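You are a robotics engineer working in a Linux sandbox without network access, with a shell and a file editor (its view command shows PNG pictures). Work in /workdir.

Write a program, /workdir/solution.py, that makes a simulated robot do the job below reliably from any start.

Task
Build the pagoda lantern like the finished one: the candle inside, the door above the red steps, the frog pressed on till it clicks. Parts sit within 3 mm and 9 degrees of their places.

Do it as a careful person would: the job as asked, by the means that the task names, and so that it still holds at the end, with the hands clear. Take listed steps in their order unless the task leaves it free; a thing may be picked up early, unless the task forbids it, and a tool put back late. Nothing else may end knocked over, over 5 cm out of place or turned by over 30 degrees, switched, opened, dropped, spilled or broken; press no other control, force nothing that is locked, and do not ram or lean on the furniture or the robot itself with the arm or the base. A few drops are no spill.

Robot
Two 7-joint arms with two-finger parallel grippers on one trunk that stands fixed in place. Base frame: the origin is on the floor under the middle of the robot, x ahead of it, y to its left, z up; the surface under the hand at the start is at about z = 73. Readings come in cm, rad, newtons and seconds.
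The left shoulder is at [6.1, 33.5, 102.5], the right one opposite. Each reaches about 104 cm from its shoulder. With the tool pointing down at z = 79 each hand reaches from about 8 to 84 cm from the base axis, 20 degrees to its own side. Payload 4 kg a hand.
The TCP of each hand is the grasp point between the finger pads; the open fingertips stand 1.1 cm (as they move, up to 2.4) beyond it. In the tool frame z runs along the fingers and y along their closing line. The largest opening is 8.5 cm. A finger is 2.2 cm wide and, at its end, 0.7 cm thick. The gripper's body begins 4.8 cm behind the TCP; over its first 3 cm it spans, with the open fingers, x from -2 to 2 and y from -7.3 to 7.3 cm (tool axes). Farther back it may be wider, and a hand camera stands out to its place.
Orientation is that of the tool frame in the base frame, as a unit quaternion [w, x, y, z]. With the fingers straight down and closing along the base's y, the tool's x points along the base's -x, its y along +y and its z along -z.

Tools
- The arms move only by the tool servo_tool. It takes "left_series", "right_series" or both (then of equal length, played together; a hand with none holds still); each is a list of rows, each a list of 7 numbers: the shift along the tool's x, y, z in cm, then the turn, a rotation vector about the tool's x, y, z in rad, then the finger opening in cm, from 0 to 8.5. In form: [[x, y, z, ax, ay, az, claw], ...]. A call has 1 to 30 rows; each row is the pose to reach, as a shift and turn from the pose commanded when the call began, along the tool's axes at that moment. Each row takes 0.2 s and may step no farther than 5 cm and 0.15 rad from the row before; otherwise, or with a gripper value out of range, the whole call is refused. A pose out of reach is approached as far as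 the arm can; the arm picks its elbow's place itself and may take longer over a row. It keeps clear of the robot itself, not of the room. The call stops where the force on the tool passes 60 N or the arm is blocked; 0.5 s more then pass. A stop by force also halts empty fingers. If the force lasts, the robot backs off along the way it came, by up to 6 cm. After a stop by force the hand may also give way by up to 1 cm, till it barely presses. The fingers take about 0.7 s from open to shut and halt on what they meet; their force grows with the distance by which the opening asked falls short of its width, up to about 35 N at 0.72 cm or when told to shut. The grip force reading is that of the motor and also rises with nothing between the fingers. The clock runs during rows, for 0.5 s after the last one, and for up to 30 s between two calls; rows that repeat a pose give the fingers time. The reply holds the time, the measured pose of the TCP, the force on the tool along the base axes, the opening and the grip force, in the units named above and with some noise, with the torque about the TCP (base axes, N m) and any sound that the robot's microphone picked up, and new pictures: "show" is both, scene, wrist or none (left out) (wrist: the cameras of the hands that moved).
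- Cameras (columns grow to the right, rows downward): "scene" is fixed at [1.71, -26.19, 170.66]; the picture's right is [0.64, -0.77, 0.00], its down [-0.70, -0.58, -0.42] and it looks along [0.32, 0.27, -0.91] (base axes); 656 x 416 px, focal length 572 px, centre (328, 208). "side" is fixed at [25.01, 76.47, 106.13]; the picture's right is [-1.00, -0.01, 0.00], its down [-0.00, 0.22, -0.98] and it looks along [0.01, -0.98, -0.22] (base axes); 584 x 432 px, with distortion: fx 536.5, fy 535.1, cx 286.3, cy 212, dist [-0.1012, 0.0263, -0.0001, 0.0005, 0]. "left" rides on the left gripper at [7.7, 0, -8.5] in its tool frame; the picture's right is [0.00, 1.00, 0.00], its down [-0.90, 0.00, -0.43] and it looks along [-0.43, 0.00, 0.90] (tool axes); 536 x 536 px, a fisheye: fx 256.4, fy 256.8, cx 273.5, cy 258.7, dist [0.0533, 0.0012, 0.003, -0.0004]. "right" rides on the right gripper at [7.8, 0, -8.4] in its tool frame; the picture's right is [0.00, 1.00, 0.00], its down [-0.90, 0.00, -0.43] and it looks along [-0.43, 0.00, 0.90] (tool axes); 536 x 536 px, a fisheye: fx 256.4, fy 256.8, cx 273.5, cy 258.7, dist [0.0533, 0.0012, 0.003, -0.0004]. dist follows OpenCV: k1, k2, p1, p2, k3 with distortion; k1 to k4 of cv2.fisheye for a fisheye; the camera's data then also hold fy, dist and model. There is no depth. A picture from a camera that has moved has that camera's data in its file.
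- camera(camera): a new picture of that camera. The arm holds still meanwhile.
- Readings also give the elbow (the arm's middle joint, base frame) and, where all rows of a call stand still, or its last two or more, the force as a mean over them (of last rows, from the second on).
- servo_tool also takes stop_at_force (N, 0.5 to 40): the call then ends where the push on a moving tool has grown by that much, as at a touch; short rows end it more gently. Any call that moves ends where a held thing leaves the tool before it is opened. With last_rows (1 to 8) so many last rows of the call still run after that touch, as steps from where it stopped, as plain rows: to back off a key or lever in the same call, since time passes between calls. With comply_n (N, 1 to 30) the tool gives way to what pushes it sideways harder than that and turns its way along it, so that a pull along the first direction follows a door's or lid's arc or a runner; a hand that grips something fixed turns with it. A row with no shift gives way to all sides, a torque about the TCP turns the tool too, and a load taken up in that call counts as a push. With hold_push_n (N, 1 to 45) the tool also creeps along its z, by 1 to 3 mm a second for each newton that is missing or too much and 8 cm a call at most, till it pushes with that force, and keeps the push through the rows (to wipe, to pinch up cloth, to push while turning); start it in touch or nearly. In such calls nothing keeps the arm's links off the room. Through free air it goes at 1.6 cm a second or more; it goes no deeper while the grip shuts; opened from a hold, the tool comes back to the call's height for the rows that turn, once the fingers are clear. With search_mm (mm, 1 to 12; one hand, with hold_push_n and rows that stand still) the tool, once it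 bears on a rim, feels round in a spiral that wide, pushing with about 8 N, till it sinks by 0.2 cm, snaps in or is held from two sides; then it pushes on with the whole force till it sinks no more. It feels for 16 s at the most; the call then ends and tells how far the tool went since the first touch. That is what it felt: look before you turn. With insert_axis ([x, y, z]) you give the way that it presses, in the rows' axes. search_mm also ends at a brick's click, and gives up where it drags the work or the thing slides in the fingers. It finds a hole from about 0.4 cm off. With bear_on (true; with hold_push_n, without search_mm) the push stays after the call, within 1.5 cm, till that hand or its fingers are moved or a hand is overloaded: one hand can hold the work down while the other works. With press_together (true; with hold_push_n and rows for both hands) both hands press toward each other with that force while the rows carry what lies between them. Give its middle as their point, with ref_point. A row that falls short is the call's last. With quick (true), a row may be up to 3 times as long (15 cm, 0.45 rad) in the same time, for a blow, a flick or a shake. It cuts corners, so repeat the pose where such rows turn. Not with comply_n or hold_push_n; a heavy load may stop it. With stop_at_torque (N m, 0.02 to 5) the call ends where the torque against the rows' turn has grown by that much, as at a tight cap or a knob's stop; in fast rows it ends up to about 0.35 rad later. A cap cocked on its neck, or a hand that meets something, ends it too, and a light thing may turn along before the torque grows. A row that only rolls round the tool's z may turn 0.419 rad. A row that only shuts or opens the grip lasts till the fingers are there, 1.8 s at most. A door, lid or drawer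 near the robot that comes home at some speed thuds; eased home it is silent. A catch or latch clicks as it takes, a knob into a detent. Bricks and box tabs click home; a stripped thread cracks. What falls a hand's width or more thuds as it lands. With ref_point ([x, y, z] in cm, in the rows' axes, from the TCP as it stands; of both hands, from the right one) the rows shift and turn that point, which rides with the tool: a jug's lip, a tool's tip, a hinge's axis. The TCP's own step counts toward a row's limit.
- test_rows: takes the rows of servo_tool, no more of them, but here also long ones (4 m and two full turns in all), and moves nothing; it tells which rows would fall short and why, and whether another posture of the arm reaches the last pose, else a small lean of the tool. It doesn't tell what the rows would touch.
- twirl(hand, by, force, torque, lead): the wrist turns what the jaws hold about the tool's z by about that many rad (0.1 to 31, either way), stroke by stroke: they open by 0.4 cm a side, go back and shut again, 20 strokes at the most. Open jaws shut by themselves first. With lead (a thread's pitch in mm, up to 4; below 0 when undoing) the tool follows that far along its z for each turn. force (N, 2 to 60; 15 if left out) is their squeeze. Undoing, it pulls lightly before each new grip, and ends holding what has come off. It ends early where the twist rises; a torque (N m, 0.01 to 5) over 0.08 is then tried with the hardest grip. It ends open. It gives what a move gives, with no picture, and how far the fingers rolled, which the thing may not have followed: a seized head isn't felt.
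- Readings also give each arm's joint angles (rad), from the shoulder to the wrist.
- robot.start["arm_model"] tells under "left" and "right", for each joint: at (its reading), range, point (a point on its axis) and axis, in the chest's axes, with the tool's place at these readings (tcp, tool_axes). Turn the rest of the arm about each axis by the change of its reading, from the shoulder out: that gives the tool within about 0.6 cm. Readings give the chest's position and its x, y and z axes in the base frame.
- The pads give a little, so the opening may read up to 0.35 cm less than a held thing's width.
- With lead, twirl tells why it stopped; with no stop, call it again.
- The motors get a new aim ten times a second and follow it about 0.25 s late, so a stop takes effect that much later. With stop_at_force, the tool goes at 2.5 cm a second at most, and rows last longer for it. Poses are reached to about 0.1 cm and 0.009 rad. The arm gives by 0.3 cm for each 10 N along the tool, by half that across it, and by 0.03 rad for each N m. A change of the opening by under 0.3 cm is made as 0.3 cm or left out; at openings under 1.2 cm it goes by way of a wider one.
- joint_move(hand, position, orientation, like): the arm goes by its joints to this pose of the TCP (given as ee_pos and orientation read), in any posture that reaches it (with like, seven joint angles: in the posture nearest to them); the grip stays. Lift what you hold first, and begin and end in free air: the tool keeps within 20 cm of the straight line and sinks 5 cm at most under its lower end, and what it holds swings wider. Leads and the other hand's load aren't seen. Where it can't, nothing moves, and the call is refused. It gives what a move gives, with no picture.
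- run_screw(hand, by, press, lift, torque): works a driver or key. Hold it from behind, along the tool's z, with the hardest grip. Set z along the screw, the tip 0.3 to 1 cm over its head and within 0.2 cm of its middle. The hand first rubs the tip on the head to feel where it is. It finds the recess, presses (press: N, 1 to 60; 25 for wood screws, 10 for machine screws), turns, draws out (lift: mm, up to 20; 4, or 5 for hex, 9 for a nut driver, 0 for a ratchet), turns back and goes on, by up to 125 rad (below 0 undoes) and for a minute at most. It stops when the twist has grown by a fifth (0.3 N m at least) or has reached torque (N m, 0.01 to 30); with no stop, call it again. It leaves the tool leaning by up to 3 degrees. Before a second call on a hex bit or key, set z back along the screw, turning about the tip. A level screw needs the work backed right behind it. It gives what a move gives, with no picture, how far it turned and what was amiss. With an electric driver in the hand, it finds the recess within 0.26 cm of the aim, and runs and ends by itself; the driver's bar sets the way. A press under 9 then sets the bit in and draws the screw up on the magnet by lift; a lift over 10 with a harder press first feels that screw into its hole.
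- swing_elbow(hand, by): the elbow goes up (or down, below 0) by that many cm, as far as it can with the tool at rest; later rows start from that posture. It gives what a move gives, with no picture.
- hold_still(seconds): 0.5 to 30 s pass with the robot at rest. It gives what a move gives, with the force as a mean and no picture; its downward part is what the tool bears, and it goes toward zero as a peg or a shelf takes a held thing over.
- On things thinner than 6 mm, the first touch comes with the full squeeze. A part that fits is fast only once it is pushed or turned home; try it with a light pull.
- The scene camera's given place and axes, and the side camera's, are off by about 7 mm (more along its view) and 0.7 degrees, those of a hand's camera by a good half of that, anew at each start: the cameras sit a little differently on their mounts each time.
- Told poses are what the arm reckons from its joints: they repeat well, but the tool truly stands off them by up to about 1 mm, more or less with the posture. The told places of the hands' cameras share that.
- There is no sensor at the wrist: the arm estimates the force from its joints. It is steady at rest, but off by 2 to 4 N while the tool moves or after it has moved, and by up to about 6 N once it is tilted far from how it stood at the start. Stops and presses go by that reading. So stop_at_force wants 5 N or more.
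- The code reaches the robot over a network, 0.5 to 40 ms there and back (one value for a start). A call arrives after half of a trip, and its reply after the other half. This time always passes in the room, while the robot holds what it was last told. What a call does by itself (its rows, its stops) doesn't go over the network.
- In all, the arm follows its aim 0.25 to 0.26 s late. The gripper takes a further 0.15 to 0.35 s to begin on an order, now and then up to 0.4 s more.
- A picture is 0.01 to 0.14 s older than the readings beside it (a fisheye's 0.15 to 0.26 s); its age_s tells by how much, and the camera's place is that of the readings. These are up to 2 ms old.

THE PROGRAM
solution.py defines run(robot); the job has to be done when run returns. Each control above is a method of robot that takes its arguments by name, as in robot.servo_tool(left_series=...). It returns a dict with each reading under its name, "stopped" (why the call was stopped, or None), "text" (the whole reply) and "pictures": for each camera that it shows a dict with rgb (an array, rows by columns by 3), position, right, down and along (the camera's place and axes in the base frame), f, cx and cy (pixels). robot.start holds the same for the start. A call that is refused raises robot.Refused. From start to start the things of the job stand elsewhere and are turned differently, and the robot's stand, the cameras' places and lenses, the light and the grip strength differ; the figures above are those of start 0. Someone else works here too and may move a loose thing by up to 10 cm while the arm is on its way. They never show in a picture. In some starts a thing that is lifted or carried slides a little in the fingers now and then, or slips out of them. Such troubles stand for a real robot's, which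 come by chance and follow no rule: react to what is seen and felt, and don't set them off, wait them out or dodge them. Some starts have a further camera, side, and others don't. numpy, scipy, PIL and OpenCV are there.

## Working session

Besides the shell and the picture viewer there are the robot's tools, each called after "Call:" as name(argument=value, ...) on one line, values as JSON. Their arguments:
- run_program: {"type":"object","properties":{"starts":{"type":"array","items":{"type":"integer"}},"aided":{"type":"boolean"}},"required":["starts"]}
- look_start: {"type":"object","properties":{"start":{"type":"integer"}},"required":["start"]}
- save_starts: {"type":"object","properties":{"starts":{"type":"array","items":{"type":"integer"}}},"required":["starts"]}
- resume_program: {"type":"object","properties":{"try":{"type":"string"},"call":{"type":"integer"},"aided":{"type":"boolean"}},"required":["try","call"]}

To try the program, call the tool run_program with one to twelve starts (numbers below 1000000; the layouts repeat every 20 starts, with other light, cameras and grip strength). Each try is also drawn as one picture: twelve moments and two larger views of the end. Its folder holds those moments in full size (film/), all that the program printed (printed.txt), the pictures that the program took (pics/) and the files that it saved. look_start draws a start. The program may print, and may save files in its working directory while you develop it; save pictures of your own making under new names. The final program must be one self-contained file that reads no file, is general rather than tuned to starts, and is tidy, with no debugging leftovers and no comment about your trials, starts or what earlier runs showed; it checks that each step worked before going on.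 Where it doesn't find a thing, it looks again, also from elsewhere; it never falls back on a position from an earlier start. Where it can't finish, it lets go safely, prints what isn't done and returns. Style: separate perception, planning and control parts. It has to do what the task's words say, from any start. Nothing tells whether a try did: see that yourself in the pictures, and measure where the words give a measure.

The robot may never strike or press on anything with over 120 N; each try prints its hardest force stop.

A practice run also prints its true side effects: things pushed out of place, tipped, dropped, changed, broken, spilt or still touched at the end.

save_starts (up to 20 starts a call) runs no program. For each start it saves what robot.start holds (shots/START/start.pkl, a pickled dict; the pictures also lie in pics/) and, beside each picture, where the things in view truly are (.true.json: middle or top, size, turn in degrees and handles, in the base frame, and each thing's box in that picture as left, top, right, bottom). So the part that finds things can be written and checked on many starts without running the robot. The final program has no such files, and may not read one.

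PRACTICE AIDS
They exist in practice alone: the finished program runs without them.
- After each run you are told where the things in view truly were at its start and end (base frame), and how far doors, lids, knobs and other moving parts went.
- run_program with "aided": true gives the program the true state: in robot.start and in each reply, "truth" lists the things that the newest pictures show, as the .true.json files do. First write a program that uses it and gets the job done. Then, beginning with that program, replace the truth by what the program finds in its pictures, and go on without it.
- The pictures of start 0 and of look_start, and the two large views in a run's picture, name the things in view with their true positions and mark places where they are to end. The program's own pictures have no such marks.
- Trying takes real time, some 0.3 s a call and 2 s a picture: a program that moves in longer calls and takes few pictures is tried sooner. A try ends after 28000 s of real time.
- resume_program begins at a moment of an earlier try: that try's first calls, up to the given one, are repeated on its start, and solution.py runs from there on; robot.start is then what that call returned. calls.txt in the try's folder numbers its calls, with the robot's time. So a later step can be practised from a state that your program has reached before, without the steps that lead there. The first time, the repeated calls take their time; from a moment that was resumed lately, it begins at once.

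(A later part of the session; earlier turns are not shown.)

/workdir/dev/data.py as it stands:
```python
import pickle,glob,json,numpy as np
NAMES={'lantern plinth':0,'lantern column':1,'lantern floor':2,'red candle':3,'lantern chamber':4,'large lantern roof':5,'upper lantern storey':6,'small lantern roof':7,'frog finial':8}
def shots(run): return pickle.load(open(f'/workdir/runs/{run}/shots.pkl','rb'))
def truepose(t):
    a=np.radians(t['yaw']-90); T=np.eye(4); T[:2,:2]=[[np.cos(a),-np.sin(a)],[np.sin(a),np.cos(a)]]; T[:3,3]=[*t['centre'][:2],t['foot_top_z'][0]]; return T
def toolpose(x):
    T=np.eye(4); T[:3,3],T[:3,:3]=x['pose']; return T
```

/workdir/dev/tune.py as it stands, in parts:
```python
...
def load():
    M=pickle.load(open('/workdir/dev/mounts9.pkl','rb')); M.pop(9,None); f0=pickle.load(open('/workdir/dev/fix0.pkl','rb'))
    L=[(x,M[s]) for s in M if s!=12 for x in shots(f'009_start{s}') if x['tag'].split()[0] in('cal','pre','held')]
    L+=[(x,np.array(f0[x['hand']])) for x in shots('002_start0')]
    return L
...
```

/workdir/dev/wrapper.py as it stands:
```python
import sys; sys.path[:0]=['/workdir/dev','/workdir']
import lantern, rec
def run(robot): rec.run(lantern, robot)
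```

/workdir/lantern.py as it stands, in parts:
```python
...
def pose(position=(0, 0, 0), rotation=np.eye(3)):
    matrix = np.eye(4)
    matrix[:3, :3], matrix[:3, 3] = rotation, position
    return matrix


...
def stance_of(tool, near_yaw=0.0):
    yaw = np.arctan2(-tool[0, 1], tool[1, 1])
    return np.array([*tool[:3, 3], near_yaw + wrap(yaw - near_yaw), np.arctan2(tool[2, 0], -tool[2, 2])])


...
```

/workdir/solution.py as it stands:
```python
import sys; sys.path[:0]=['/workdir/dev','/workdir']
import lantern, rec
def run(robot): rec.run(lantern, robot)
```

Call:
run_program(starts=[51,52,53,54,55,56,57,58,59,60,61,62], aided=true)

```text
start 51: the program ran to its end; ended at 296 s after 187 calls; force stops 0; side effects: none; picture: runs/012_start51/film.png
truly, at the start (base frame, cm): lantern plinth middle [58.0, -3.2, 74.8], turned -26.0 degrees; lantern column middle [44.3, -11.9, 75.7], turned 99.0 degrees; lantern floor middle [40.5, -2.7, 74.5], turned 21.0 degrees; red candle middle [33.4, 9.8, 74.2], turned -50.0 degrees; lantern chamber middle [37.3, -26.1, 76.2], turned -79.0 degrees; large lantern roof middle [50.1, 14.1, 75.3], turned -119.0 degrees; upper lantern storey middle [53.7, 29.9, 75.0], turned -138.0 degrees; small lantern roof middle [61.4, -19.4, 75.1], turned -66.0 degrees; frog finial middle [38.6, 18.0, 74.6], turned -106.0 degrees; finished pagoda lantern middle [67.7, 17.0, 86.9], turned -90.0 degrees; bamboo tray middle [50.0, 44.5, 73.9], turned -90.0 degrees
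truly, at the end (base frame, cm): lantern plinth middle [58.0, -3.2, 74.9], turned -26.0 degrees; lantern column middle [58.1, -3.2, 78.3], turned 64.0 degrees; lantern floor middle [58.1, -3.2, 81.5], turned -26.0 degrees; red candle middle [58.0, -3.3, 83.5], turned -46.0 degrees; lantern chamber middle [58.1, -3.2, 85.5], turned -25.0 degrees; large lantern roof middle [58.1, -3.2, 90.0], turned -115.0 degrees; upper lantern storey middle [58.1, -3.2, 93.3], turned 155.0 degrees; small lantern roof middle [58.1, -3.3, 96.3], turned -26.0 degrees; frog finial middle [58.1, -3.3, 99.1], turned -28.0 degrees; bamboo tray middle [50.0, 44.5, 73.9], turned -90.0 degrees
187 The lantern is finished.
calls 187 cpu 19 real 336

start 52: the program ran to its end; ended at 286 s after 199 calls; force stops 0; side effects: none; picture: runs/012_start52/film.png
truly, at the start (base frame, cm): lantern plinth middle [52.1, -0.7, 74.8], turned -98.0 degrees; lantern column middle [34.2, 14.1, 75.7], turned -89.0 degrees; lantern floor middle [36.5, -12.2, 74.5], turned 170.0 degrees; red candle middle [52.0, 10.7, 74.2], turned -92.0 degrees; lantern chamber middle [38.7, -1.4, 76.2], turned 155.0 degrees; large lantern roof middle [54.0, 29.4, 75.3], turned -95.0 degrees; upper lantern storey middle [37.5, 25.4, 75.0], turned 140.0 degrees; small lantern roof middle [46.5, -18.2, 75.1], turned -73.0 degrees; frog finial middle [48.0, 18.1, 74.6], turned -90.0 degrees; finished pagoda lantern middle [67.7, 22.0, 86.9], turned -90.0 degrees
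truly, at the end (base frame, cm): lantern plinth middle [52.1, -0.7, 74.9], turned -98.0 degrees; lantern column middle [52.1, -0.7, 78.3], turned -98.0 degrees; lantern floor middle [52.1, -0.6, 81.5], turned 172.0 degrees; red candle middle [52.1, -0.7, 83.5], turned -100.0 degrees; lantern chamber middle [52.1, -0.6, 85.5], turned -98.0 degrees; large lantern roof middle [52.2, -0.5, 90.0], turned -98.0 degrees; upper lantern storey middle [52.2, -0.6, 93.3], turned 172.0 degrees; small lantern roof middle [52.2, -0.6, 96.3], turned -98.0 degrees; frog finial middle [52.2, -0.6, 99.1], turned -99.0 degrees; bamboo tray middle [50.0, 49.5, 73.9], turned -90.0 degrees
199 The lantern is finished.
calls 199 cpu 20 real 355

start 53: the program ran to its end; ended at 406 s after 239 calls; force stops 0; side effects: none; picture: runs/012_start53/film.png
truly, at the start (base frame, cm): lantern plinth middle [65.5, -23.4, 74.8], turned 180.0 degrees; lantern column middle [48.7, -17.5, 75.7], turned 70.0 degrees; lantern floor middle [38.6, -3.0, 74.5], turned 82.0 degrees; red candle middle [39.8, -15.8, 74.2], turned -7.0 degrees; lantern chamber middle [37.0, -30.2, 76.2], turned -157.0 degrees; large lantern roof middle [50.6, 4.4, 75.3], turned -69.0 degrees; upper lantern storey middle [57.8, -9.0, 75.0], turned -85.0 degrees; small lantern roof middle [48.9, -35.4, 75.1], turned -111.0 degrees; frog finial middle [38.8, 10.7, 74.6], turned -130.0 degrees; finished pagoda lantern middle [67.7, 2.0, 86.9], turned -90.0 degrees; bamboo tray middle [50.0, 29.5, 73.9], turned -90.0 degrees
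truly, at the end (base frame, cm): lantern plinth middle [65.5, -23.4, 74.9], turned 180.0 degrees; lantern column middle [65.4, -23.5, 78.3], turned 89.0 degrees; lantern floor middle [65.5, -23.4, 81.5], turned 89.0 degrees; red candle middle [65.5, -23.5, 83.5], turned -7.0 degrees; lantern chamber middle [65.5, -23.4, 85.5], turned 179.0 degrees; large lantern roof middle [65.5, -23.4, 90.0], turned -91.0 degrees; upper lantern storey middle [65.5, -23.4, 93.3], turned -91.0 degrees; small lantern roof middle [65.5, -23.4, 96.3], turned -91.0 degrees; frog finial middle [65.5, -23.4, 99.1], turned 178.0 degrees
95 Setback: stopped in row 8 (right hand): the held thing left the tool; the commanded pose is now the measured o
155 Setback: stopped in row 4 (right hand): the held thing left the tool; the commanded pose is now the measured o
164 Setback: things round the storey are no longer in their places
239 The lantern is finished.
calls 239 cpu 25 real 432

start 54: the program ran to its end; ended at 284 s after 185 calls; force stops 0; side effects: none; picture: runs/012_start54/film.png
truly, at the start (base frame, cm): lantern plinth middle [56.8, -1.1, 74.8], turned 132.0 degrees; lantern column middle [32.1, -0.4, 75.7], turned 137.0 degrees; lantern floor middle [30.3, 24.7, 74.5], turned -68.0 degrees; red candle middle [29.4, -13.9, 74.2], turned 118.0 degrees; lantern chamber middle [37.2, -14.7, 76.2], turned 76.0 degrees; large lantern roof middle [45.5, 20.2, 75.3], turned -69.0 degrees; upper lantern storey middle [43.6, -3.9, 75.0], turned 170.0 degrees; small lantern roof middle [58.3, -22.3, 75.1], turned -116.0 degrees; frog finial middle [40.7, 7.2, 74.6], turned 168.0 degrees; finished pagoda lantern middle [62.7, 17.0, 86.9], turned -90.0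 degrees; bamboo tray middle [45.0, 44.5, 73.9], turned -90.0 degrees
truly, at the end (base frame, cm): lantern plinth middle [56.8, -1.1, 74.9], turned 132.0 degrees; lantern column middle [56.8, -1.1, 78.3], turned 132.0 degrees; lantern floor middle [56.8, -1.0, 81.5], turned -48.0 degrees; red candle middle [56.7, -1.0, 83.5], turned 130.0 degrees; lantern chamber middle [56.7, -1.0, 85.5], turned 132.0 degrees; large lantern roof middle [56.7, -1.0, 90.0], turned -48.0 degrees; upper lantern storey middle [56.7, -1.1, 93.3], turned 132.0 degrees; small lantern roof middle [56.7, -1.0, 96.3], turned -138.0 degrees; frog finial middle [56.7, -1.0, 99.1], turned 130.0 degrees; bamboo tray middle [45.0, 44.5, 73.9], turned -90.0 degrees
185 The lantern is finished.
calls 185 cpu 19 real 339

start 55: the program ran to its end; ended at 352 s after 207 calls; force stops 0; side effects: none; picture: runs/012_start55/film.png
truly, at the start (base frame, cm): lantern plinth middle [59.0, -16.4, 74.8], turned 110.0 degrees; lantern column middle [45.9, -32.8, 75.7], turned -180.0 degrees; lantern floor middle [39.9, 8.3, 74.5], turned 136.0 degrees; red candle middle [53.1, -28.4, 74.2], turned 31.0 degrees; lantern chamber middle [36.0, -38.9, 76.2], turned -82.0 degrees; large lantern roof middle [52.2, 2.2, 75.3], turned -71.0 degrees; upper lantern storey middle [46.2, -16.2, 75.0], turned 128.0 degrees; small lantern roof middle [60.3, -37.4, 75.1], turned -91.0 degrees; frog finial middle [35.9, -14.0, 74.6], turned -127.0 degrees; finished pagoda lantern middle [67.7, 2.0, 86.9], turned -90.0 degrees; bamboo tray middle [50.0, 29.5, 73.9], turned -90.0 degrees
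truly, at the end (base frame, cm): lantern plinth middle [59.0, -16.4, 74.9], turned 110.0 degrees; lantern column middle [59.0, -16.4, 78.3], turned -160.0 degrees; lantern floor middle [59.0, -16.4, 81.5], turned 110.0 degrees; red candle middle [59.0, -16.5, 83.5], turned 20.0 degrees; lantern chamber middle [59.0, -16.5, 85.5], turned 110.0 degrees; large lantern roof middle [59.0, -16.4, 90.0], turned -70.0 degrees; upper lantern storey middle [59.0, -16.4, 93.3], turned 110.0 degrees; small lantern roof middle [59.0, -16.4, 96.3], turned -70.0 degrees; frog finial middle [59.0, -16.4, 99.1], turned 108.0 degrees
51 Setback: stopped in row 6 (right hand): the held thing left the tool; the commanded pose is now the measured o
207 The lantern is finished.
calls 207 cpu 21 real 384

start 56: the program ran to its end; ended at 325 s after 208 calls; force stops 0; side effects: none; picture: runs/012_start56/film.png
truly, at the start (base frame, cm): lantern plinth middle [69.7, -9.0, 74.8], turned 5.0 degrees; lantern column middle [67.6, -23.1, 75.7], turned 25.0 degrees; lantern floor middle [39.1, 14.1, 74.5], turned -116.0 degrees; red candle middle [54.7, -7.4, 74.2], turned 147.0 degrees; lantern chamber middle [53.1, -15.9, 76.2], turned -137.0 degrees; large lantern roof middle [58.1, 5.9, 75.3], turned -62.0 degrees; upper lantern storey middle [43.9, 3.4, 75.0], turned -94.0 degrees; small lantern roof middle [55.5, -29.5, 75.1], turned -76.0 degrees; frog finial middle [38.3, -10.2, 74.6], turned -144.0 degrees; finished pagoda lantern middle [72.7, 7.0, 86.9], turned -90.0 degrees; bamboo tray middle [55.0, 34.5, 73.9], turned -90.0 degrees
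truly, at the end (base frame, cm): lantern plinth middle [69.7, -9.0, 74.9], turned 5.0 degrees; lantern column middle [69.7, -8.9, 78.3], turned 5.0 degrees; lantern floor middle [69.8, -8.9, 81.5], turned -86.0 degrees; red candle middle [69.8, -8.9, 83.5], turned 153.0 degrees; lantern chamber middle [69.8, -8.9, 85.5], turned 4.0 degrees; large lantern roof middle [69.8, -8.9, 90.0], turned -85.0 degrees; upper lantern storey middle [69.8, -8.9, 93.3], turned -85.0 degrees; small lantern roof middle [69.8, -8.9, 96.3], turned -85.0 degrees; frog finial middle [69.8, -8.9, 99.1], turned 3.0 degrees
131 Setback: the hand met something on its way
208 The lantern is finished.
calls 208 cpu 21 real 396

start 57: the program ran to its end; ended at 297 s after 196 calls; force stops 0; side effects: none; picture: runs/012_start57/film.png
truly, at the start (base frame, cm): lantern plinth middle [52.4, -4.9, 74.8], turned -129.0 degrees; lantern column middle [30.7, -28.1, 75.7], turned 145.0 degrees; lantern floor middle [32.2, 14.0, 74.5], turned -143.0 degrees; red candle middle [32.2, -19.5, 74.2], turned 1.0 degrees; lantern chamber middle [38.2, -8.4, 76.2], turned 28.0 degrees; large lantern roof middle [47.5, 14.8, 75.3], turned -72.0 degrees; upper lantern storey middle [37.7, 3.1, 75.0], turned 20.0 degrees; small lantern roof middle [47.2, -25.6, 75.1], turned -104.0 degrees; frog finial middle [59.7, -17.7, 74.6], turned -42.0 degrees; finished pagoda lantern middle [62.7, 12.0, 86.9], turned -90.0 degrees; bamboo tray middle [45.0, 39.5, 73.9], turned -90.0 degrees
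truly, at the end (base frame, cm): lantern plinth middle [52.4, -4.9, 74.9], turned -129.0 degrees; lantern column middle [52.5, -4.9, 78.3], turned 141.0 degrees; lantern floor middle [52.5, -4.9, 81.5], turned -129.0 degrees; red candle middle [52.5, -4.8, 83.5], turned -7.0 degrees; lantern chamber middle [52.5, -4.9, 85.5], turned -129.0 degrees; large lantern roof middle [52.5, -4.9, 90.0], turned -39.0 degrees; upper lantern storey middle [52.5, -4.9, 93.3], turned 51.0 degrees; small lantern roof middle [52.5, -4.8, 96.3], turned -129.0 degrees; frog finial middle [52.5, -4.8, 99.1], turned -131.0 degrees; bamboo tray middle [45.0, 39.5, 73.9], turned -90.0 degrees
140 Setback: things round the small roof are no longer in their places
196 The lantern is finished.
calls 196 cpu 21 real 341

start 58: the program ran to its end; ended at 345 s after 208 calls; force stops 0; side effects: none; picture: runs/012_start58/film.png
truly, at the start (base frame, cm): lantern plinth middle [58.9, -18.0, 74.8], turned -14.0 degrees; lantern column middle [64.1, -4.2, 75.7], turned -114.0 degrees; lantern floor middle [36.5, 16.5, 74.5], turned -34.0 degrees; red candle middle [46.9, -5.9, 74.2], turned -28.0 degrees; lantern chamber middle [48.1, -31.8, 76.2], turned 113.0 degrees; large lantern roof middle [53.1, 6.1, 75.3], turned -70.0 degrees; upper lantern storey middle [48.2, -14.6, 75.0], turned 108.0 degrees; small lantern roof middle [63.1, -31.3, 75.1], turned -81.0 degrees; frog finial middle [41.1, -23.2, 74.6], turned 114.0 degrees; finished pagoda lantern middle [67.7, 7.0, 86.9], turned -90.0 degrees; bamboo tray middle [50.0, 34.5, 73.9], turned -90.0 degrees
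truly, at the end (base frame, cm): lantern plinth middle [58.9, -18.0, 74.9], turned -14.0 degrees; lantern column middle [58.9, -17.9, 78.3], turned -104.0 degrees; lantern floor middle [58.9, -17.9, 81.5], turned -14.0 degrees; red candle middle [58.8, -17.9, 83.5], turned -42.0 degrees; lantern chamber middle [58.9, -17.9, 85.5], turned -14.0 degrees; large lantern roof middle [58.9, -17.8, 90.0], turned -104.0 degrees; upper lantern storey middle [58.9, -17.9, 93.3], turned 76.0 degrees; small lantern roof middle [58.8, -17.9, 96.3], turned -104.0 degrees; frog finial middle [58.8, -17.9, 99.1], turned -14.0 degrees; bamboo tray middle [50.0, 34.5, 73.9], turned -90.0 degrees
170 Setback: stopped in row 5 (right hand): the held thing left the tool; the commanded pose is now the measured o
208 The lantern is finished.
calls 208 cpu 21 real 377

start 59: the program ran to its end; ended at 305 s after 195 calls; force stops 0; side effects: none; picture: runs/012_start59/film.png
truly, at the start (base frame, cm): lantern plinth middle [55.6, -14.6, 74.8], turned -11.0 degrees; lantern column middle [38.3, -22.9, 75.7], turned -71.0 degrees; lantern floor middle [25.5, 0.5, 74.5], turned -16.0 degrees; red candle middle [26.1, -18.3, 74.2], turned 166.0 degrees; lantern chamber middle [36.0, -1.8, 76.2], turned -34.0 degrees; large lantern roof middle [41.7, 9.7, 75.3], turned -100.0 degrees; upper lantern storey middle [29.4, 14.0, 75.0], turned 103.0 degrees; small lantern roof middle [40.6, -33.2, 75.1], turned -98.0 degrees; frog finial middle [24.8, 22.1, 74.6], turned -28.0 degrees; finished pagoda lantern middle [57.7, 7.0, 86.9], turned -90.0 degrees; bamboo tray middle [40.0, 34.5, 73.9], turned -90.0 degrees
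truly, at the end (base frame, cm): lantern plinth middle [55.6, -14.6, 74.9], turned -11.0 degrees; lantern column middle [55.7, -14.6, 78.3], turned -101.0 degrees; lantern floor middle [55.7, -14.6, 81.5], turned -12.0 degrees; red candle middle [55.6, -14.6, 83.5], turned 154.0 degrees; lantern chamber middle [55.7, -14.6, 85.5], turned -12.0 degrees; large lantern roof middle [55.7, -14.5, 90.0], turned -101.0 degrees; upper lantern storey middle [55.7, -14.6, 93.3], turned 79.0 degrees; small lantern roof middle [55.7, -14.6, 96.3], turned -101.0 degrees; frog finial middle [55.7, -14.6, 99.1], turned -11.0 degrees; bamboo tray middle [40.0, 34.5, 73.9], turned -90.0 degrees
41 Setback: things round the floor are no longer in their places
195 The lantern is finished.
calls 195 cpu 21 real 364

start 60: the program ran to its end; ended at 328 s after 190 calls; force stops 0; side effects: none; picture: runs/012_start60/film.png
truly, at the start (base frame, cm): lantern plinth middle [48.3, -18.0, 74.8], turned 159.0 degrees; lantern column middle [35.0, -14.2, 75.7], turned -100.0 degrees; lantern floor middle [29.8, 2.1, 74.5], turned -177.0 degrees; red candle middle [34.8, -5.6, 74.2], turned -150.0 degrees; lantern chamber middle [53.4, -32.7, 76.2], turned 142.0 degrees; large lantern roof middle [43.2, 7.8, 75.3], turned -89.0 degrees; upper lantern storey middle [26.5, 15.4, 75.0], turned 145.0 degrees; small lantern roof middle [33.6, -31.9, 75.1], turned -95.0 degrees; frog finial middle [21.7, 5.2, 74.6], turned -178.0 degrees; finished pagoda lantern middle [57.7, 2.0, 86.9], turned -90.0 degrees; bamboo tray middle [40.0, 29.5, 73.9], turned -90.0 degrees
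truly, at the end (base frame, cm): lantern plinth middle [48.3, -18.0, 74.9], turned 159.0 degrees; lantern column middle [48.3, -18.0, 78.3], turned -111.0 degrees; lantern floor middle [48.3, -18.0, 81.5], turned 159.0 degrees; red candle middle [48.4, -18.0, 83.5], turned -141.0 degrees; lantern chamber middle [48.3, -18.0, 85.5], turned 159.0 degrees; large lantern roof middle [48.3, -18.0, 90.0], turned -111.0 degrees; upper lantern storey middle [48.3, -18.0, 93.3], turned 159.0 degrees; small lantern roof middle [48.3, -18.0, 96.3], turned -111.0 degrees; frog finial middle [48.3, -18.0, 99.1], turned 160.0 degrees; bamboo tray middle [40.0, 29.5, 73.9], turned -90.0 degrees
190 The lantern is finished.
calls 190 cpu 19 real 358

start 61: the program ran to its end; ended at 334 s after 194 calls; force stops 0; side effects: none; picture: runs/012_start61/film.png
truly, at the start (base frame, cm): lantern plinth middle [63.7, -3.7, 74.8], turned -18.0 degrees; lantern column middle [42.6, -0.7, 75.7], turned -105.0 degrees; lantern floor middle [36.9, 9.7, 74.5], turned -132.0 degrees; red candle middle [36.0, -29.4, 74.2], turned -27.0 degrees; lantern chamber middle [39.0, -12.7, 76.2], turned 5.0 degrees; large lantern roof middle [51.1, 15.0, 75.3], turned -89.0 degrees; upper lantern storey middle [36.6, 17.6, 75.0], turned -103.0 degrees; small lantern roof middle [48.3, -20.9, 75.1], turned -80.0 degrees; frog finial middle [41.7, 23.1, 74.6], turned -95.0 degrees; finished pagoda lantern middle [67.7, 12.0, 86.9], turned -90.0 degrees; bamboo tray middle [50.0, 39.5, 73.9], turned -90.0 degrees
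truly, at the end (base frame, cm): lantern plinth middle [63.7, -3.7, 74.9], turned -18.0 degrees; lantern column middle [63.7, -3.6, 78.3], turned -108.0 degrees; lantern floor middle [63.7, -3.6, 81.5], turned -108.0 degrees; red candle middle [63.7, -3.7, 83.5], turned -16.0 degrees; lantern chamber middle [63.7, -3.6, 85.5], turned -18.0 degrees; large lantern roof middle [63.8, -3.6, 90.0], turned -108.0 degrees; upper lantern storey middle [63.8, -3.6, 93.3], turned -108.0 degrees; small lantern roof middle [63.8, -3.6, 96.3], turned -108.0 degrees; frog finial middle [63.8, -3.6, 99.1], turned -18.0 degrees; bamboo tray middle [50.0, 39.5, 73.9], turned -90.0 degrees
194 The lantern is finished.
calls 194 cpu 19 real 379

start 62: the program ran to its end; ended at 344 s after 213 calls; force stops 0; side effects: none; picture: runs/012_start62/film.png
truly, at the start (base frame, cm): lantern plinth middle [58.5, -3.5, 74.8], turned -35.0 degrees; lantern column middle [52.4, 9.3, 75.7], turned -62.0 degrees; lantern floor middle [39.6, -9.4, 74.5], turned 149.0 degrees; red candle middle [28.8, 11.9, 74.2], turned 99.0 degrees; lantern chamber middle [41.3, 0.3, 76.2], turned 15.0 degrees; large lantern roof middle [42.8, 23.5, 75.3], turned -95.0 degrees; upper lantern storey middle [31.1, 26.0, 75.0], turned -16.0 degrees; small lantern roof middle [49.8, -19.0, 75.1], turned -89.0 degrees; frog finial middle [62.8, -17.6, 74.6], turned -85.0 degrees; finished pagoda lantern middle [62.7, 17.0, 86.9], turned -90.0 degrees; bamboo tray middle [45.0, 44.5, 73.9], turned -90.0 degrees
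truly, at the end (base frame, cm): lantern plinth middle [58.5, -3.6, 74.9], turned -35.0 degrees; lantern column middle [58.6, -3.6, 78.3], turned -125.0 degrees; lantern floor middle [58.6, -3.6, 81.5], turned 145.0 degrees; red candle middle [58.6, -3.5, 83.5], turned 93.0 degrees; lantern chamber middle [58.6, -3.6, 85.5], turned -35.0 degrees; large lantern roof middle [58.6, -3.5, 90.0], turned -125.0 degrees; upper lantern storey middle [58.6, -3.5, 93.3], turned -35.0 degrees; small lantern roof middle [58.6, -3.4, 96.3], turned -125.0 degrees; frog finial middle [58.6, -3.4, 99.1], turned -36.0 degrees; bamboo tray middle [45.0, 44.5, 73.9], turned -90.0 degrees
52 Setback: stopped in row 5 (right hand): the held thing left the tool; the commanded pose is now the measured o
114 Setback: things round the large roof are no longer in their places
213 The lantern is finished.
calls 213 cpu 24 real 386
```

```bash
cd /workdir && cp lantern.py solution.py && cp lantern.py dev/lantern_v12.py && awk '$1>=118 && $1<=150' runs/012_start56/log.txt | cut -c1-200; grep -h -B3 -A4 "held thing" runs/012_start5[358]/log.txt runs/012_start62/log.txt | cut -c1-220; cat dev/slips.py lst.py
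```

```text
119   refine storey True err [-0.1 -0.1 -0. ] -1 tilt 0
125   hold moved [-0.   -0.06 -0.  ] [-0. -0.  0.] bias [ 0.1 -0.  -0.1]
128   slid True 0.98 [-0.12 -0.   -0.38] [-0.   0.7  0. ] err [1.17 0.   1.43] 0 tilt 1
128   tower True [69.78 -8.97] -85.2 err [0.08 0.03 0.  ] 0 tilt 0
131 Setback: the hand met something on its way
143 survey 3 built 6 missing [] tipped []
143 plan storey ('right', '', array([ 8., -8.]), -4, 5.0)
145   refine storey True err [ 0.  -0.1 -0. ] 0 tilt 0
150   hold moved [-0.05 -0.05 -0.  ] [-0. -0.  0.] bias [ 0.1  -0.   -0.11]
 88 plan chamber ('right', '', array([-67.,   0.]), -24, 7.2)
 90   refine chamber True err [ 0.1  -0.11  0.  ] 0 tilt 0
 94   hold moved [ 0.02 -0.01  0.  ] [0.  0.  0.1] bias [ 0.   -0.    0.01]
 95 Setback: stopped in row 8 (right hand): the held thing left the tool; the commanded pose is now the measured one
102 survey 3 built 4 missing [] tipped []
104   joint_move [ 1.16  0.36  0.83  1.35 -0.26  1.55 -2.11] [ 1.02  0.35  0.68  1.06 -0.22  1.81 -2.17]
107   refine chamber True err [0.13 0.05 0.  ] -90 tilt 0
107   face chamber False err [0.13 0.05 0.  ] 0 tilt 0
--
147 plan storey ('right', '', array([4., 0.]), -5, 5.0)
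149   refine storey True err [-0.03 -0.1  -0.  ] 1 tilt 0
154   hold moved [ 0.04 -0.05 -0.  ] [-0.  -0.   0.1] bias [ 0.05 -0.   -0.05]
155 Setback: stopped in row 4 (right hand): the held thing left the tool; the commanded pose is now the measured one
162 survey 3 built 6 missing [] tipped []
162 plan storey ('right', '', array([12.,  0.]), -13, 5.0)
164   refine storey False err [ 3.87 -9.12  0.  ] -2 tilt 0
164 Setback: things round the storey are no longer in their places
--
 43 plan floor ('right', '', array([47.,  0.]), -27, 7.6)
 45   refine floor True err [-0.08 -0.04  0.  ] 0 tilt 0
 50   hold moved [-0.    0.02 -0.  ] [ 0. -0. -0.] bias [0. 0. 0.]
 51 Setback: stopped in row 6 (right hand): the held thing left the tool; the commanded pose is now the measured one
 60 survey 3 built 2 missing [] tipped []
 60 plan floor ('right', '', array([-316.,    0.]), -24, 7.6)
 64   refine floor True err [-0.03 -0.03  0.  ] 0 tilt 0
 68   hold moved [-0.02  0.01 -0.  ] [ 0.  -0.  -0.2] bias [-0.  0.  0.]
--
165   refine frog True err [ 0.13 -0.04  0.  ] 0 tilt 0
165   face frog True err [ 0.13 -0.04  0.  ] 1 tilt 0
169   hold moved [-0.1   0.03 -0.  ] [ 0. -0.  0.] bias [0. 0. 0.]
170 Setback: stopped in row 5 (right hand): the held thing left the tool; the commanded pose is now the measured one
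177 survey 3 built 8 missing [] tipped []
179   refine frog True err [ 0.07 -0.13 -0.  ] -26 tilt 0
179   face frog True err [ 0.07 -0.13 -0.  ] 0 tilt 0
181   refine frog True err [-0.01 -0.05  0.  ] 0 tilt 0
--
 42 plan floor ('right', '', array([-300.,    0.]), -5, 7.6)
 45   refine floor True err [-0.2  -0.05 -0.  ] 0 tilt 0
 51   hold moved [-0.03 -0.04 -0.  ] [-0. -0. -0.] bias [-0.  0. -0.]
 52 Setback: stopped in row 5 (right hand): the held thing left the tool; the commanded pose is now the measured one
 61 survey 3 built 2 missing [] tipped []
 61 plan floor ('right', '', array([-52.,   0.]), 15, 7.6)
 63   refine floor True err [-0.18 -0.04 -0.  ] -1 tilt 0
 67   hold moved [-0.02  0.09 -0.  ] [ 0.   0.  -0.1] bias [ 0. -0. -0.]
import sys; sys.path[:0]=['/workdir/dev','/workdir']
import lantern as L, pickle, numpy as np, glob
from data import *
np.set_printoptions(precision=1,suppress=True,linewidth=220)
TN={i:n for n,i in NAMES.items()}; n=0
for run in sorted(sum([glob.glob('runs/'+a) for a in sys.argv[1:]],[])):
    log=None
    for line in open(run+'/log.txt'):
        w=line.split()
        if len(w)<3 or not w[0].isdigit(): continue
        if w[1]=='plan': k=[i for i,kk in enumerate(L.KINDS) if ' '.join(w[2:]).startswith(kk.name)][0]; h='left' if 'left' in line else 'right'
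        if w[1]=='hold': n+=1; c0=int(w[0])
        if 'left the tool' in line:
            log=log or pickle.load(open(run+'/log.pkl','rb')); c=int(w[0]); r=log[c][2]; g=log[c0-1][2]
            after=[t for e in log[c+1:c+14] if not isinstance(e[2],str) for t in e[2].get('truth') or [] if t['name']==TN[k] and e[0]=='camera']
            print(run[-8:],c,L.KINDS[k].name,'%.1fs'%(r['t']-g['t']),'row',w[5],'of',len(log[c][1][h+'_series']),'from',np.array(g[h+'_ee_pos']),'at',np.array(r[h+'_ee_pos']),'grip',g[h+'_grip_force'],r[h+'_grip_width'],r.get('heard'),'->',after and (after[0]['centre'],after[0]['tilt']))
print(n,'carries')
import json,glob,pickle,os
import numpy as np
names=['lantern plinth','lantern column','lantern floor','red candle','lantern chamber','large lantern roof','upper lantern storey','small lantern roof','frog finial','finished pagoda lantern']
print([n[-8:] for n in names])
for s in range(20):
    th={}
    for f in glob.glob(f'shots/{s}/pics/*.true.json'):
        for t in json.load(open(f))['things']: th[t['name']]=t
    print('%2d'%s,' | '.join('%4.0f %4.0f %4.0f'%(*th[n]['centre'][:2],th[n]['yaw']) if n in th else '      ?       ' for n in names), set(t['tilt'] for t in th.values()), set(t['foot_top_z'][0] for t in th.values()), set(th)-set(names))
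```

Call:
run_program(starts=[63,64,65,66])

```text
start 63: the program ran to its end; ended at 294 s after 198 calls; force stops 0; side effects: none; picture: runs/013_start63/film.png
truly, at the start (base frame, cm): lantern plinth middle [42.3, -8.9, 74.8], turned -55.0 degrees; lantern column middle [61.1, -3.1, 75.7], turned 124.0 degrees; lantern floor middle [47.0, 6.3, 74.5], turned -126.0 degrees; red candle middle [65.6, -27.9, 74.2], turned 115.0 degrees; lantern chamber middle [30.6, -26.1, 76.2], turned 85.0 degrees; large lantern roof middle [48.1, 19.7, 75.3], turned -68.0 degrees; upper lantern storey middle [30.4, -1.3, 75.0], turned 49.0 degrees; small lantern roof middle [44.2, -23.0, 75.1], turned -82.0 degrees; frog finial middle [35.5, 24.7, 74.6], turned -177.0 degrees; finished pagoda lantern middle [62.7, 12.0, 86.9], turned -90.0 degrees; bamboo tray middle [45.0, 39.5, 73.9], turned -90.0 degrees
truly, at the end (base frame, cm): lantern plinth middle [42.3, -8.9, 74.9], turned -55.0 degrees; lantern column middle [42.3, -8.8, 78.3], turned 125.0 degrees; lantern floor middle [42.3, -8.8, 81.5], turned -145.0 degrees; red candle middle [42.3, -8.9, 83.5], turned 121.0 degrees; lantern chamber middle [42.3, -8.8, 85.5], turned -55.0 degrees; large lantern roof middle [42.4, -8.8, 90.0], turned -55.0 degrees; upper lantern storey middle [42.4, -8.8, 93.3], turned 36.0 degrees; small lantern roof middle [42.4, -8.7, 96.3], turned -54.0 degrees; frog finial middle [42.4, -8.7, 99.1], turned -58.0 degrees; bamboo tray middle [45.0, 39.5, 73.9], turned -90.0 degrees
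The column is in place.
The floor is in place.
The candle is in place.
The chamber is in place.
Setback: the fingers did not close on the large roof as they should
The large roof is in place.
The storey is in place.
The small roof is in place.
The frog is in place.
The lantern is finished.

start 64: the program crashed; ended at 238 s after 155 calls; force stops 0; side effects: none; picture: runs/013_start64/film.png
truly, at the start (base frame, cm): lantern plinth middle [56.4, -3.1, 74.8], turned 2.0 degrees; lantern column middle [49.3, -18.9, 75.7], turned 118.0 degrees; lantern floor middle [34.9, -0.9, 74.5], turned 21.0 degrees; red candle middle [38.4, -28.1, 74.2], turned 96.0 degrees; lantern chamber middle [62.2, -18.8, 76.2], turned -132.0 degrees; large lantern roof middle [49.0, 15.6, 75.3], turned -79.0 degrees; upper lantern storey middle [35.9, 9.0, 75.0], turned -9.0 degrees; small lantern roof middle [52.4, -28.7, 75.1], turned -84.0 degrees; frog finial middle [39.3, -20.8, 74.6], turned 136.0 degrees; finished pagoda lantern middle [62.7, 12.0, 86.9], turned -90.0 degrees; bamboo tray middle [45.0, 39.5, 73.9], turned -90.0 degrees
truly, at the end (base frame, cm): lantern plinth middle [56.5, -3.1, 74.9], turned 2.0 degrees; lantern column middle [56.5, -3.1, 78.3], turned 92.0 degrees; lantern floor middle [56.5, -3.2, 81.5], turned 2.0 degrees; red candle middle [56.4, -3.2, 83.5], turned 98.0 degrees; lantern chamber middle [62.2, -18.8, 76.2], turned -132.0 degrees; large lantern roof middle [49.0, 15.6, 75.3], turned -79.0 degrees; upper lantern storey middle [35.9, 9.0, 75.0], turned -9.0 degrees; small lantern roof middle [52.4, -28.7, 75.1], turned -84.0 degrees; frog finial middle [39.3, -20.8, 74.6], turned 136.0 degrees; finished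 pagoda lantern middle [62.7, 12.0, 86.9], turned -90.0 degrees
 in place.
Setback: the left arm refused: row 1 steps farther than a row can; nothing moved
Setback: the left arm refused: row 1 steps farther than a row can; nothing moved
Setback: the left arm refused: row 1 steps farther than a row can; nothing moved
Setback: the left arm refused: row 1 steps farther than a row can; nothing moved
Setback: the left arm refused: row 1 steps farther than a row can; nothing moved
Setback: the left arm refused: row 1 steps farther than a row can; nothing moved
Setback: the left arm refused: row 1 steps farther than a row can; nothing moved
Setback: the left arm refused: row 1 steps farther than a row can; nothing moved
Setback: the left arm refused: row 1 steps farther than a row can; nothing moved
Setback: the left arm refused: row 1 steps farther than a row can; nothing moved
Setback: the left arm refused: row 1 steps farther than a row can; nothing moved
Setback: the left arm refused: row 1 steps farther than a row can; nothing moved
Traceback (most recent call last):
  File "solution.py", line 1259, in _call
    reply = control(**arguments)
Refused: row 1 steps farther than a row can; nothing moved

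The above exception was the direct cause of the following exception:

Traceback (most recent call last):
  File "solution.py", line 1649, in run
    builder.left.park()
    ~~~~~~~~~~~~~~~~~^^
  File "solution.py", line 1338, in park
    self.withdraw(self.parking)
    ~~~~~~~~~~~~~^^^^^^^^^^^^^^
  File "solution.py", line 1334, in withdraw
    self.follow(overhead(start, np.array([*position, yaw, 0])))
    ~~~~~~~~~~~^^^^^^^^^^^^^^^^^^^^^^^^^^^^^^^^^^^^^^^^^^^^^^^^
  File "solution.py", line 1293, in follow
    if self._call(self.robot.servo_tool, self.aim @ moves[-1], **{f'{self.name}_series': rows}, **options):
       ~~~~~~~~~~^^^^^^^^^^^^^^^^^^^^^^^^^^^^^^^^^^^^^^^^^^^^^^^^^^^^^^^^^^^^^^^^^^^^^^^^^^^^^^^^^^^^^^^^^
  File "solution.py", line 1261, in _call
    raise Setback(f'the {self.name} arm refused: {refusal}') from refusal
<run_path>.Setback: the left arm refused: row 1 steps farther than a row can; nothing moved

start 65: the program ran to its end; ended at 287 s after 188 calls; force stops 0; side effects: none; picture: runs/013_start65/film.png
truly, at the start (base frame, cm): lantern plinth middle [54.8, 5.8, 74.8], turned 28.0 degrees; lantern column middle [39.3, 12.0, 75.7], turned -108.0 degrees; lantern floor middle [25.4, 21.6, 74.5], turned -140.0 degrees; red candle middle [26.4, -20.0, 74.2], turned 118.0 degrees; lantern chamber middle [31.6, -12.1, 76.2], turned -148.0 degrees; large lantern roof middle [44.5, 22.9, 75.3], turned -101.0 degrees; upper lantern storey middle [26.3, 1.9, 75.0], turned -139.0 degrees; small lantern roof middle [54.1, -16.4, 75.1], turned -124.0 degrees; frog finial middle [36.5, 2.4, 74.6], turned 35.0 degrees; finished pagoda lantern middle [57.7, 22.0, 86.9], turned -90.0 degrees; bamboo tray middle [40.0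, 49.5, 73.9], turned -90.0 degrees
truly, at the end (base frame, cm): lantern plinth middle [54.8, 5.8, 74.9], turned 28.0 degrees; lantern column middle [54.8, 5.9, 78.3], turned -152.0 degrees; lantern floor middle [54.8, 5.9, 81.5], turned -153.0 degrees; red candle middle [54.8, 5.8, 83.5], turned 60.0 degrees; lantern chamber middle [54.9, 5.9, 85.5], turned 28.0 degrees; large lantern roof middle [54.9, 5.9, 90.0], turned -62.0 degrees; upper lantern storey middle [54.9, 5.9, 93.3], turned -152.0 degrees; small lantern roof middle [54.9, 5.9, 96.3], turned -152.0 degrees; frog finial middle [54.9, 5.9, 99.1], turned 28.0 degrees; bamboo tray middle [40.0, 49.5, 73.9], turned -90.0 degrees
The column is in place.
The floor is in place.
The candle is in place.
The chamber is in place.
The large roof is in place.
Setback: things round the storey are no longer in their places
The storey is in place.
The small roof is in place.
The frog is in place.
The lantern is finished.

start 66: the program ran to its end; ended at 302 s after 193 calls; force stops 0; side effects: none; picture: runs/013_start66/film.png
truly, at the start (base frame, cm): lantern plinth middle [51.8, -11.0, 74.8], turned 14.0 degrees; lantern column middle [36.2, -15.5, 75.7], turned -53.0 degrees; lantern floor middle [39.5, -5.0, 74.5], turned 83.0 degrees; red candle middle [30.0, -7.7, 74.2], turned -162.0 degrees; lantern chamber middle [26.7, -21.5, 76.2], turned -7.0 degrees; large lantern roof middle [36.6, 11.4, 75.3], turned -97.0 degrees; upper lantern storey middle [25.0, 13.6, 75.0], turned -119.0 degrees; small lantern roof middle [37.7, -26.4, 75.1], turned -72.0 degrees; frog finial middle [24.4, -2.9, 74.6], turned 7.0 degrees; finished pagoda lantern middle [57.7, 12.0, 86.9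], turned -90.0 degrees; bamboo tray middle [40.0, 39.5, 73.9], turned -90.0 degrees
truly, at the end (base frame, cm): lantern plinth middle [51.8, -11.0, 74.9], turned 14.0 degrees; lantern column middle [51.8, -10.9, 78.3], turned -77.0 degrees; lantern floor middle [51.8, -10.9, 81.5], turned 103.0 degrees; red candle middle [51.7, -11.0, 83.5], turned -148.0 degrees; lantern chamber middle [51.8, -10.9, 85.5], turned 13.0 degrees; large lantern roof middle [51.8, -10.8, 90.0], turned -77.0 degrees; upper lantern storey middle [51.8, -10.9, 93.3], turned -77.0 degrees; small lantern roof middle [51.8, -10.9, 96.3], turned -77.0 degrees; frog finial middle [51.8, -10.9, 99.1], turned 12.0 degrees; bamboo tray middle [40.0, 39.5, 73.9], turned -90.0 degrees
The column is in place.
The floor is in place.
The candle is in place.
The chamber is in place.
Setback: the fingers did not close on the large roof as they should
The large roof is in place.
The storey is in place.
The small roof is in place.
The frog is in place.
The lantern is finished.
```

```bash
cd /workdir && cp dev/wrapper.py solution.py && cat > dev/calls.py <<'E'
import sys,pickle,glob,numpy as np
sys.path[:0]=['/workdir/dev','/workdir']
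import lantern as L
np.set_printoptions(precision=2,suppress=True,linewidth=250)
log=pickle.load(open(glob.glob(f'/workdir/runs/{sys.argv[1]}/log.pkl')[0],'rb')); a,b=map(int,sys.argv[2:4]); J=len(sys.argv)>4
for i in range(a,min(b+1,len(log))):
    n,k,r=log[i]
    h='left' if 'left_series' in k or 'left' in (k.get('hand'),k.get('camera')) else 'right'
    if isinstance(r,str): print(i,n,h,'REFUSED',r); continue
    if n=='camera': print(i,'camera',h); continue
    T=L.pose(r[h+'_ee_pos'],L.Rotation.from_quat(np.roll(r[h+'_orientation'],-1)).as_matrix()); s=L.stance_of(T); rows=k.get(h+'_series',[])
    print(i,h[0],n[:5],len(rows),'t%.1f'%r['t'],s[:3],np.degrees([*s[3:],np.arcsin(T[2,1])]).round(1),'F',np.array(r[h+'_ft_force']).round(1),'w',r[h+'_grip_width'],rows and round(rows[-1][6],2),r[h+'_grip_force'],k.get('stop_at_force',''),(r['stopped'] or '')[:70],r.get('heard') or '',np.array(r[h+'_joint angles']) if J else '')
E
python dev/calls.py 012_start56 124 140; cat runs/013_start64/calls.txt | sed -n 78,100p | cut -c1-200
```

```text
124 r servo 1 t198.8 [43.59  3.3  76.09] [-4.5 -7.7  0.3] F [ 0.1 -1.3  0.8] w 3.19 2.4 28.1    
125 camera right
126 r servo 20 t203.4 [69.55 -8.93 98.29] [ 4.5 -7.6 -0.2] F [-0.1 -2.1 -2.3] w 3.19 2.4 26.8    
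127 r servo 1 t204.2 [69.55 -8.93 98.33] [ 4.5 -7.7 -0.2] F [ 0.2 -2.2 -2.3] w 3.19 2.4 26.9    
128 camera right
129 r servo 2 t205.3 [69.57 -8.97 98.25] [ 4.8 -8.6  0.1] F [ 1.1 -3.  -1.2] w 3.19 2.4 27.3    
130 r servo 2 t206.2 [69.57 -8.96 98.2 ] [ 4.8 -8.6  0.1] F [ 0.9 -3.1 -1.3] w 3.19 2.4 27.1    
131 r servo 3 t207.6 [69.6  -8.96 97.25] [ 4.8 -8.5  0.1] F [ 0.8 -1.9  0.9] w 3.19 2.4 26.8 7 stopped in row 2 (right hand): the force on the tool changed by as muc  
132 r servo 2 t208.6 [ 69.64  -8.96 100.36] [ 4.9 -8.4 -0.2] F [ 0.5 -2.8 -0.6] w 3.19 2.4 26.8    
133 r servo 16 t212.3 [ 56.8  -11.21  81.53] [ 7.5 -8.1  0.2] F [-0.3 -2.5  0.3] w 3.19 2.4 26.5    
134 r servo 15 t214.7 [ 56.84 -11.22  78.11] [ 7.5 -8.1  0.2] F [ 2.3 -3.1 -0.2] w 3.19 2.4 27.1 6 stopped in row 10 (right hand): the force on the tool changed by as mu  
135 r servo 1 t215.9 [ 56.86 -11.2   78.25] [ 7.5 -8.1  0.2] F [ 2.2 -3.   0.4] w 4.4 4.4 0.1    
136 r servo 4 t217.2 [ 56.82 -11.19  85.29] [ 7.4 -8.4 -0.1] F [ 1.4 -2.6 -0.1] w 4.4 4.4 0.1    
137 r servo 9 t219.5 [ 56.79 -11.1  110.06] [ 7.5 -8.3 -0.1] F [ 2.3 -2.7 -0.7] w 4.4 4.4 0.0    
138 r servo 8 t221.6 [ 44.9  -23.92 108.  ] [-15.  -15.1  -0.2] F [ 1.4 -2.7  0.6] w 8.51 8.5 0.0    
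139 camera right
140 r servo 11 t224.4 [ 42.07  -3.92 108.01] [-15.1 -15.   -0.1] F [ 0.3 -3.   2. ] w 8.51 8.5 0.1    
78 120.4 s servo_tool
79 120.4 s camera
80 125.2 s servo_tool
81 125.9 s servo_tool
82 130.5 s servo_tool
83 130.5 s camera
84 132.7 s servo_tool
85 132.7 s camera
86 134.6 s servo_tool
87 134.6 s camera
88 137.9 s servo_tool
89 137.9 s camera
90 141.3 s servo_tool
91 141.3 s camera
92 144.6 s servo_tool
93 144.6 s camera
94 149.9 s servo_tool
95 152.6 s servo_tool
96 152.6 s camera
97 156.1 s servo_tool
98 157.3 s servo_tool
99 158.5 s servo_tool
100 159.5 s servo_tool
```

Call:
run_program(starts=[63,64,66], aided=true)

```text
start 63: the program ran to its end; ended at 264 s after 180 calls; force stops 0; side effects: none; picture: runs/014_start63/film.png
truly, at the start (base frame, cm): lantern plinth middle [42.3, -8.9, 74.8], turned -55.0 degrees; lantern column middle [61.1, -3.1, 75.7], turned 124.0 degrees; lantern floor middle [47.0, 6.3, 74.5], turned -126.0 degrees; red candle middle [65.6, -27.9, 74.2], turned 115.0 degrees; lantern chamber middle [30.6, -26.1, 76.2], turned 85.0 degrees; large lantern roof middle [48.1, 19.7, 75.3], turned -68.0 degrees; upper lantern storey middle [30.4, -1.3, 75.0], turned 49.0 degrees; small lantern roof middle [44.2, -23.0, 75.1], turned -82.0 degrees; frog finial middle [35.5, 24.7, 74.6], turned -177.0 degrees; finished pagoda lantern middle [62.7, 12.0, 86.9], turned -90.0 degrees; bamboo tray middle [45.0, 39.5, 73.9], turned -90.0 degrees
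truly, at the end (base frame, cm): lantern plinth middle [42.4, -8.9, 74.9], turned -55.0 degrees; lantern column middle [42.4, -8.9, 78.3], turned 125.0 degrees; lantern floor middle [42.4, -8.9, 81.5], turned -145.0 degrees; red candle middle [42.3, -8.9, 83.5], turned 120.0 degrees; lantern chamber middle [42.4, -8.8, 85.5], turned -55.0 degrees; large lantern roof middle [42.4, -8.8, 90.0], turned -55.0 degrees; upper lantern storey middle [42.4, -8.8, 93.3], turned 35.0 degrees; small lantern roof middle [42.4, -8.8, 96.3], turned -55.0 degrees; frog finial middle [42.4, -8.8, 99.1], turned -56.0 degrees; bamboo tray middle [45.0, 39.5, 73.9], turned -90.0 degrees
180 The lantern is finished.
calls 180 cpu 16 real 256

start 64: the program ran to its end; ended at 365 s after 238 calls; force stops 0; side effects: none; picture: runs/014_start64/film.png
truly, at the start (base frame, cm): lantern plinth middle [56.4, -3.1, 74.8], turned 2.0 degrees; lantern column middle [49.3, -18.9, 75.7], turned 118.0 degrees; lantern floor middle [34.9, -0.9, 74.5], turned 21.0 degrees; red candle middle [38.4, -28.1, 74.2], turned 96.0 degrees; lantern chamber middle [62.2, -18.8, 76.2], turned -132.0 degrees; large lantern roof middle [49.0, 15.6, 75.3], turned -79.0 degrees; upper lantern storey middle [35.9, 9.0, 75.0], turned -9.0 degrees; small lantern roof middle [52.4, -28.7, 75.1], turned -84.0 degrees; frog finial middle [39.3, -20.8, 74.6], turned 136.0 degrees; finished pagoda lantern middle [62.7, 12.0, 86.9], turned -90.0 degrees; bamboo tray middle [45.0, 39.5, 73.9], turned -90.0 degrees
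truly, at the end (base frame, cm): lantern plinth middle [56.5, -3.1, 74.9], turned 2.0 degrees; lantern column middle [56.4, -3.0, 78.3], turned 93.0 degrees; lantern floor middle [56.4, -3.0, 81.5], turned 3.0 degrees; red candle middle [56.4, -3.0, 83.5], turned 98.0 degrees; lantern chamber middle [56.5, -3.0, 85.5], turned 3.0 degrees; large lantern roof middle [56.5, -3.0, 90.0], turned -87.0 degrees; upper lantern storey middle [56.5, -3.0, 93.3], turned 3.0 degrees; small lantern roof middle [56.6, -2.9, 96.3], turned -87.0 degrees; frog finial middle [56.6, -2.9, 99.1], turned 4.0 degrees; bamboo tray middle [45.0, 39.5, 73.9], turned -90.0 degrees
100 Setback: the left arm refused: row 1 steps farther than a row can; nothing moved
103 Setback: the left arm refused: row 1 steps farther than a row can; nothing moved
106 Setback: the left arm refused: row 1 steps farther than a row can; nothing moved
109 Setback: the left arm refused: row 1 steps farther than a row can; nothing moved
112 Setback: the left arm refused: row 1 steps farther than a row can; nothing moved
115 Setback: the left arm refused: row 1 steps farther than a row can; nothing moved
118 Setback: the left arm refused: row 1 steps farther than a row can; nothing moved
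238 The lantern is finished.
calls 238 cpu 20 real 341

start 66: the program ran to its end; ended at 319 s after 196 calls; force stops 0; side effects: none; picture: runs/014_start66/film.png
truly, at the start (base frame, cm): lantern plinth middle [51.8, -11.0, 74.8], turned 14.0 degrees; lantern column middle [36.2, -15.5, 75.7], turned -53.0 degrees; lantern floor middle [39.5, -5.0, 74.5], turned 83.0 degrees; red candle middle [30.0, -7.7, 74.2], turned -162.0 degrees; lantern chamber middle [26.7, -21.5, 76.2], turned -7.0 degrees; large lantern roof middle [36.6, 11.4, 75.3], turned -97.0 degrees; upper lantern storey middle [25.0, 13.6, 75.0], turned -119.0 degrees; small lantern roof middle [37.7, -26.4, 75.1], turned -72.0 degrees; frog finial middle [24.4, -2.9, 74.6], turned 7.0 degrees; finished pagoda lantern middle [57.7, 12.0, 86.9], turned -90.0 degrees; bamboo tray middle [40.0, 39.5, 73.9], turned -90.0 degrees
truly, at the end (base frame, cm): lantern plinth middle [51.8, -11.0, 74.9], turned 14.0 degrees; lantern column middle [51.8, -10.9, 78.3], turned -76.0 degrees; lantern floor middle [51.8, -10.9, 81.5], turned 104.0 degrees; red candle middle [51.7, -10.9, 83.5], turned -148.0 degrees; lantern chamber middle [51.8, -10.9, 85.5], turned 14.0 degrees; large lantern roof middle [51.8, -11.0, 90.0], turned -76.0 degrees; upper lantern storey middle [51.8, -11.0, 93.3], turned -76.0 degrees; small lantern roof middle [51.8, -11.0, 96.3], turned -76.0 degrees; frog finial middle [51.8, -11.0, 99.1], turned 14.0 degrees; bamboo tray middle [40.0, 39.5, 73.9], turned -90.0 degrees
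44 Setback: the fingers did not close on the floor as they should
196 The lantern is finished.
calls 196 cpu 19 real 293
```

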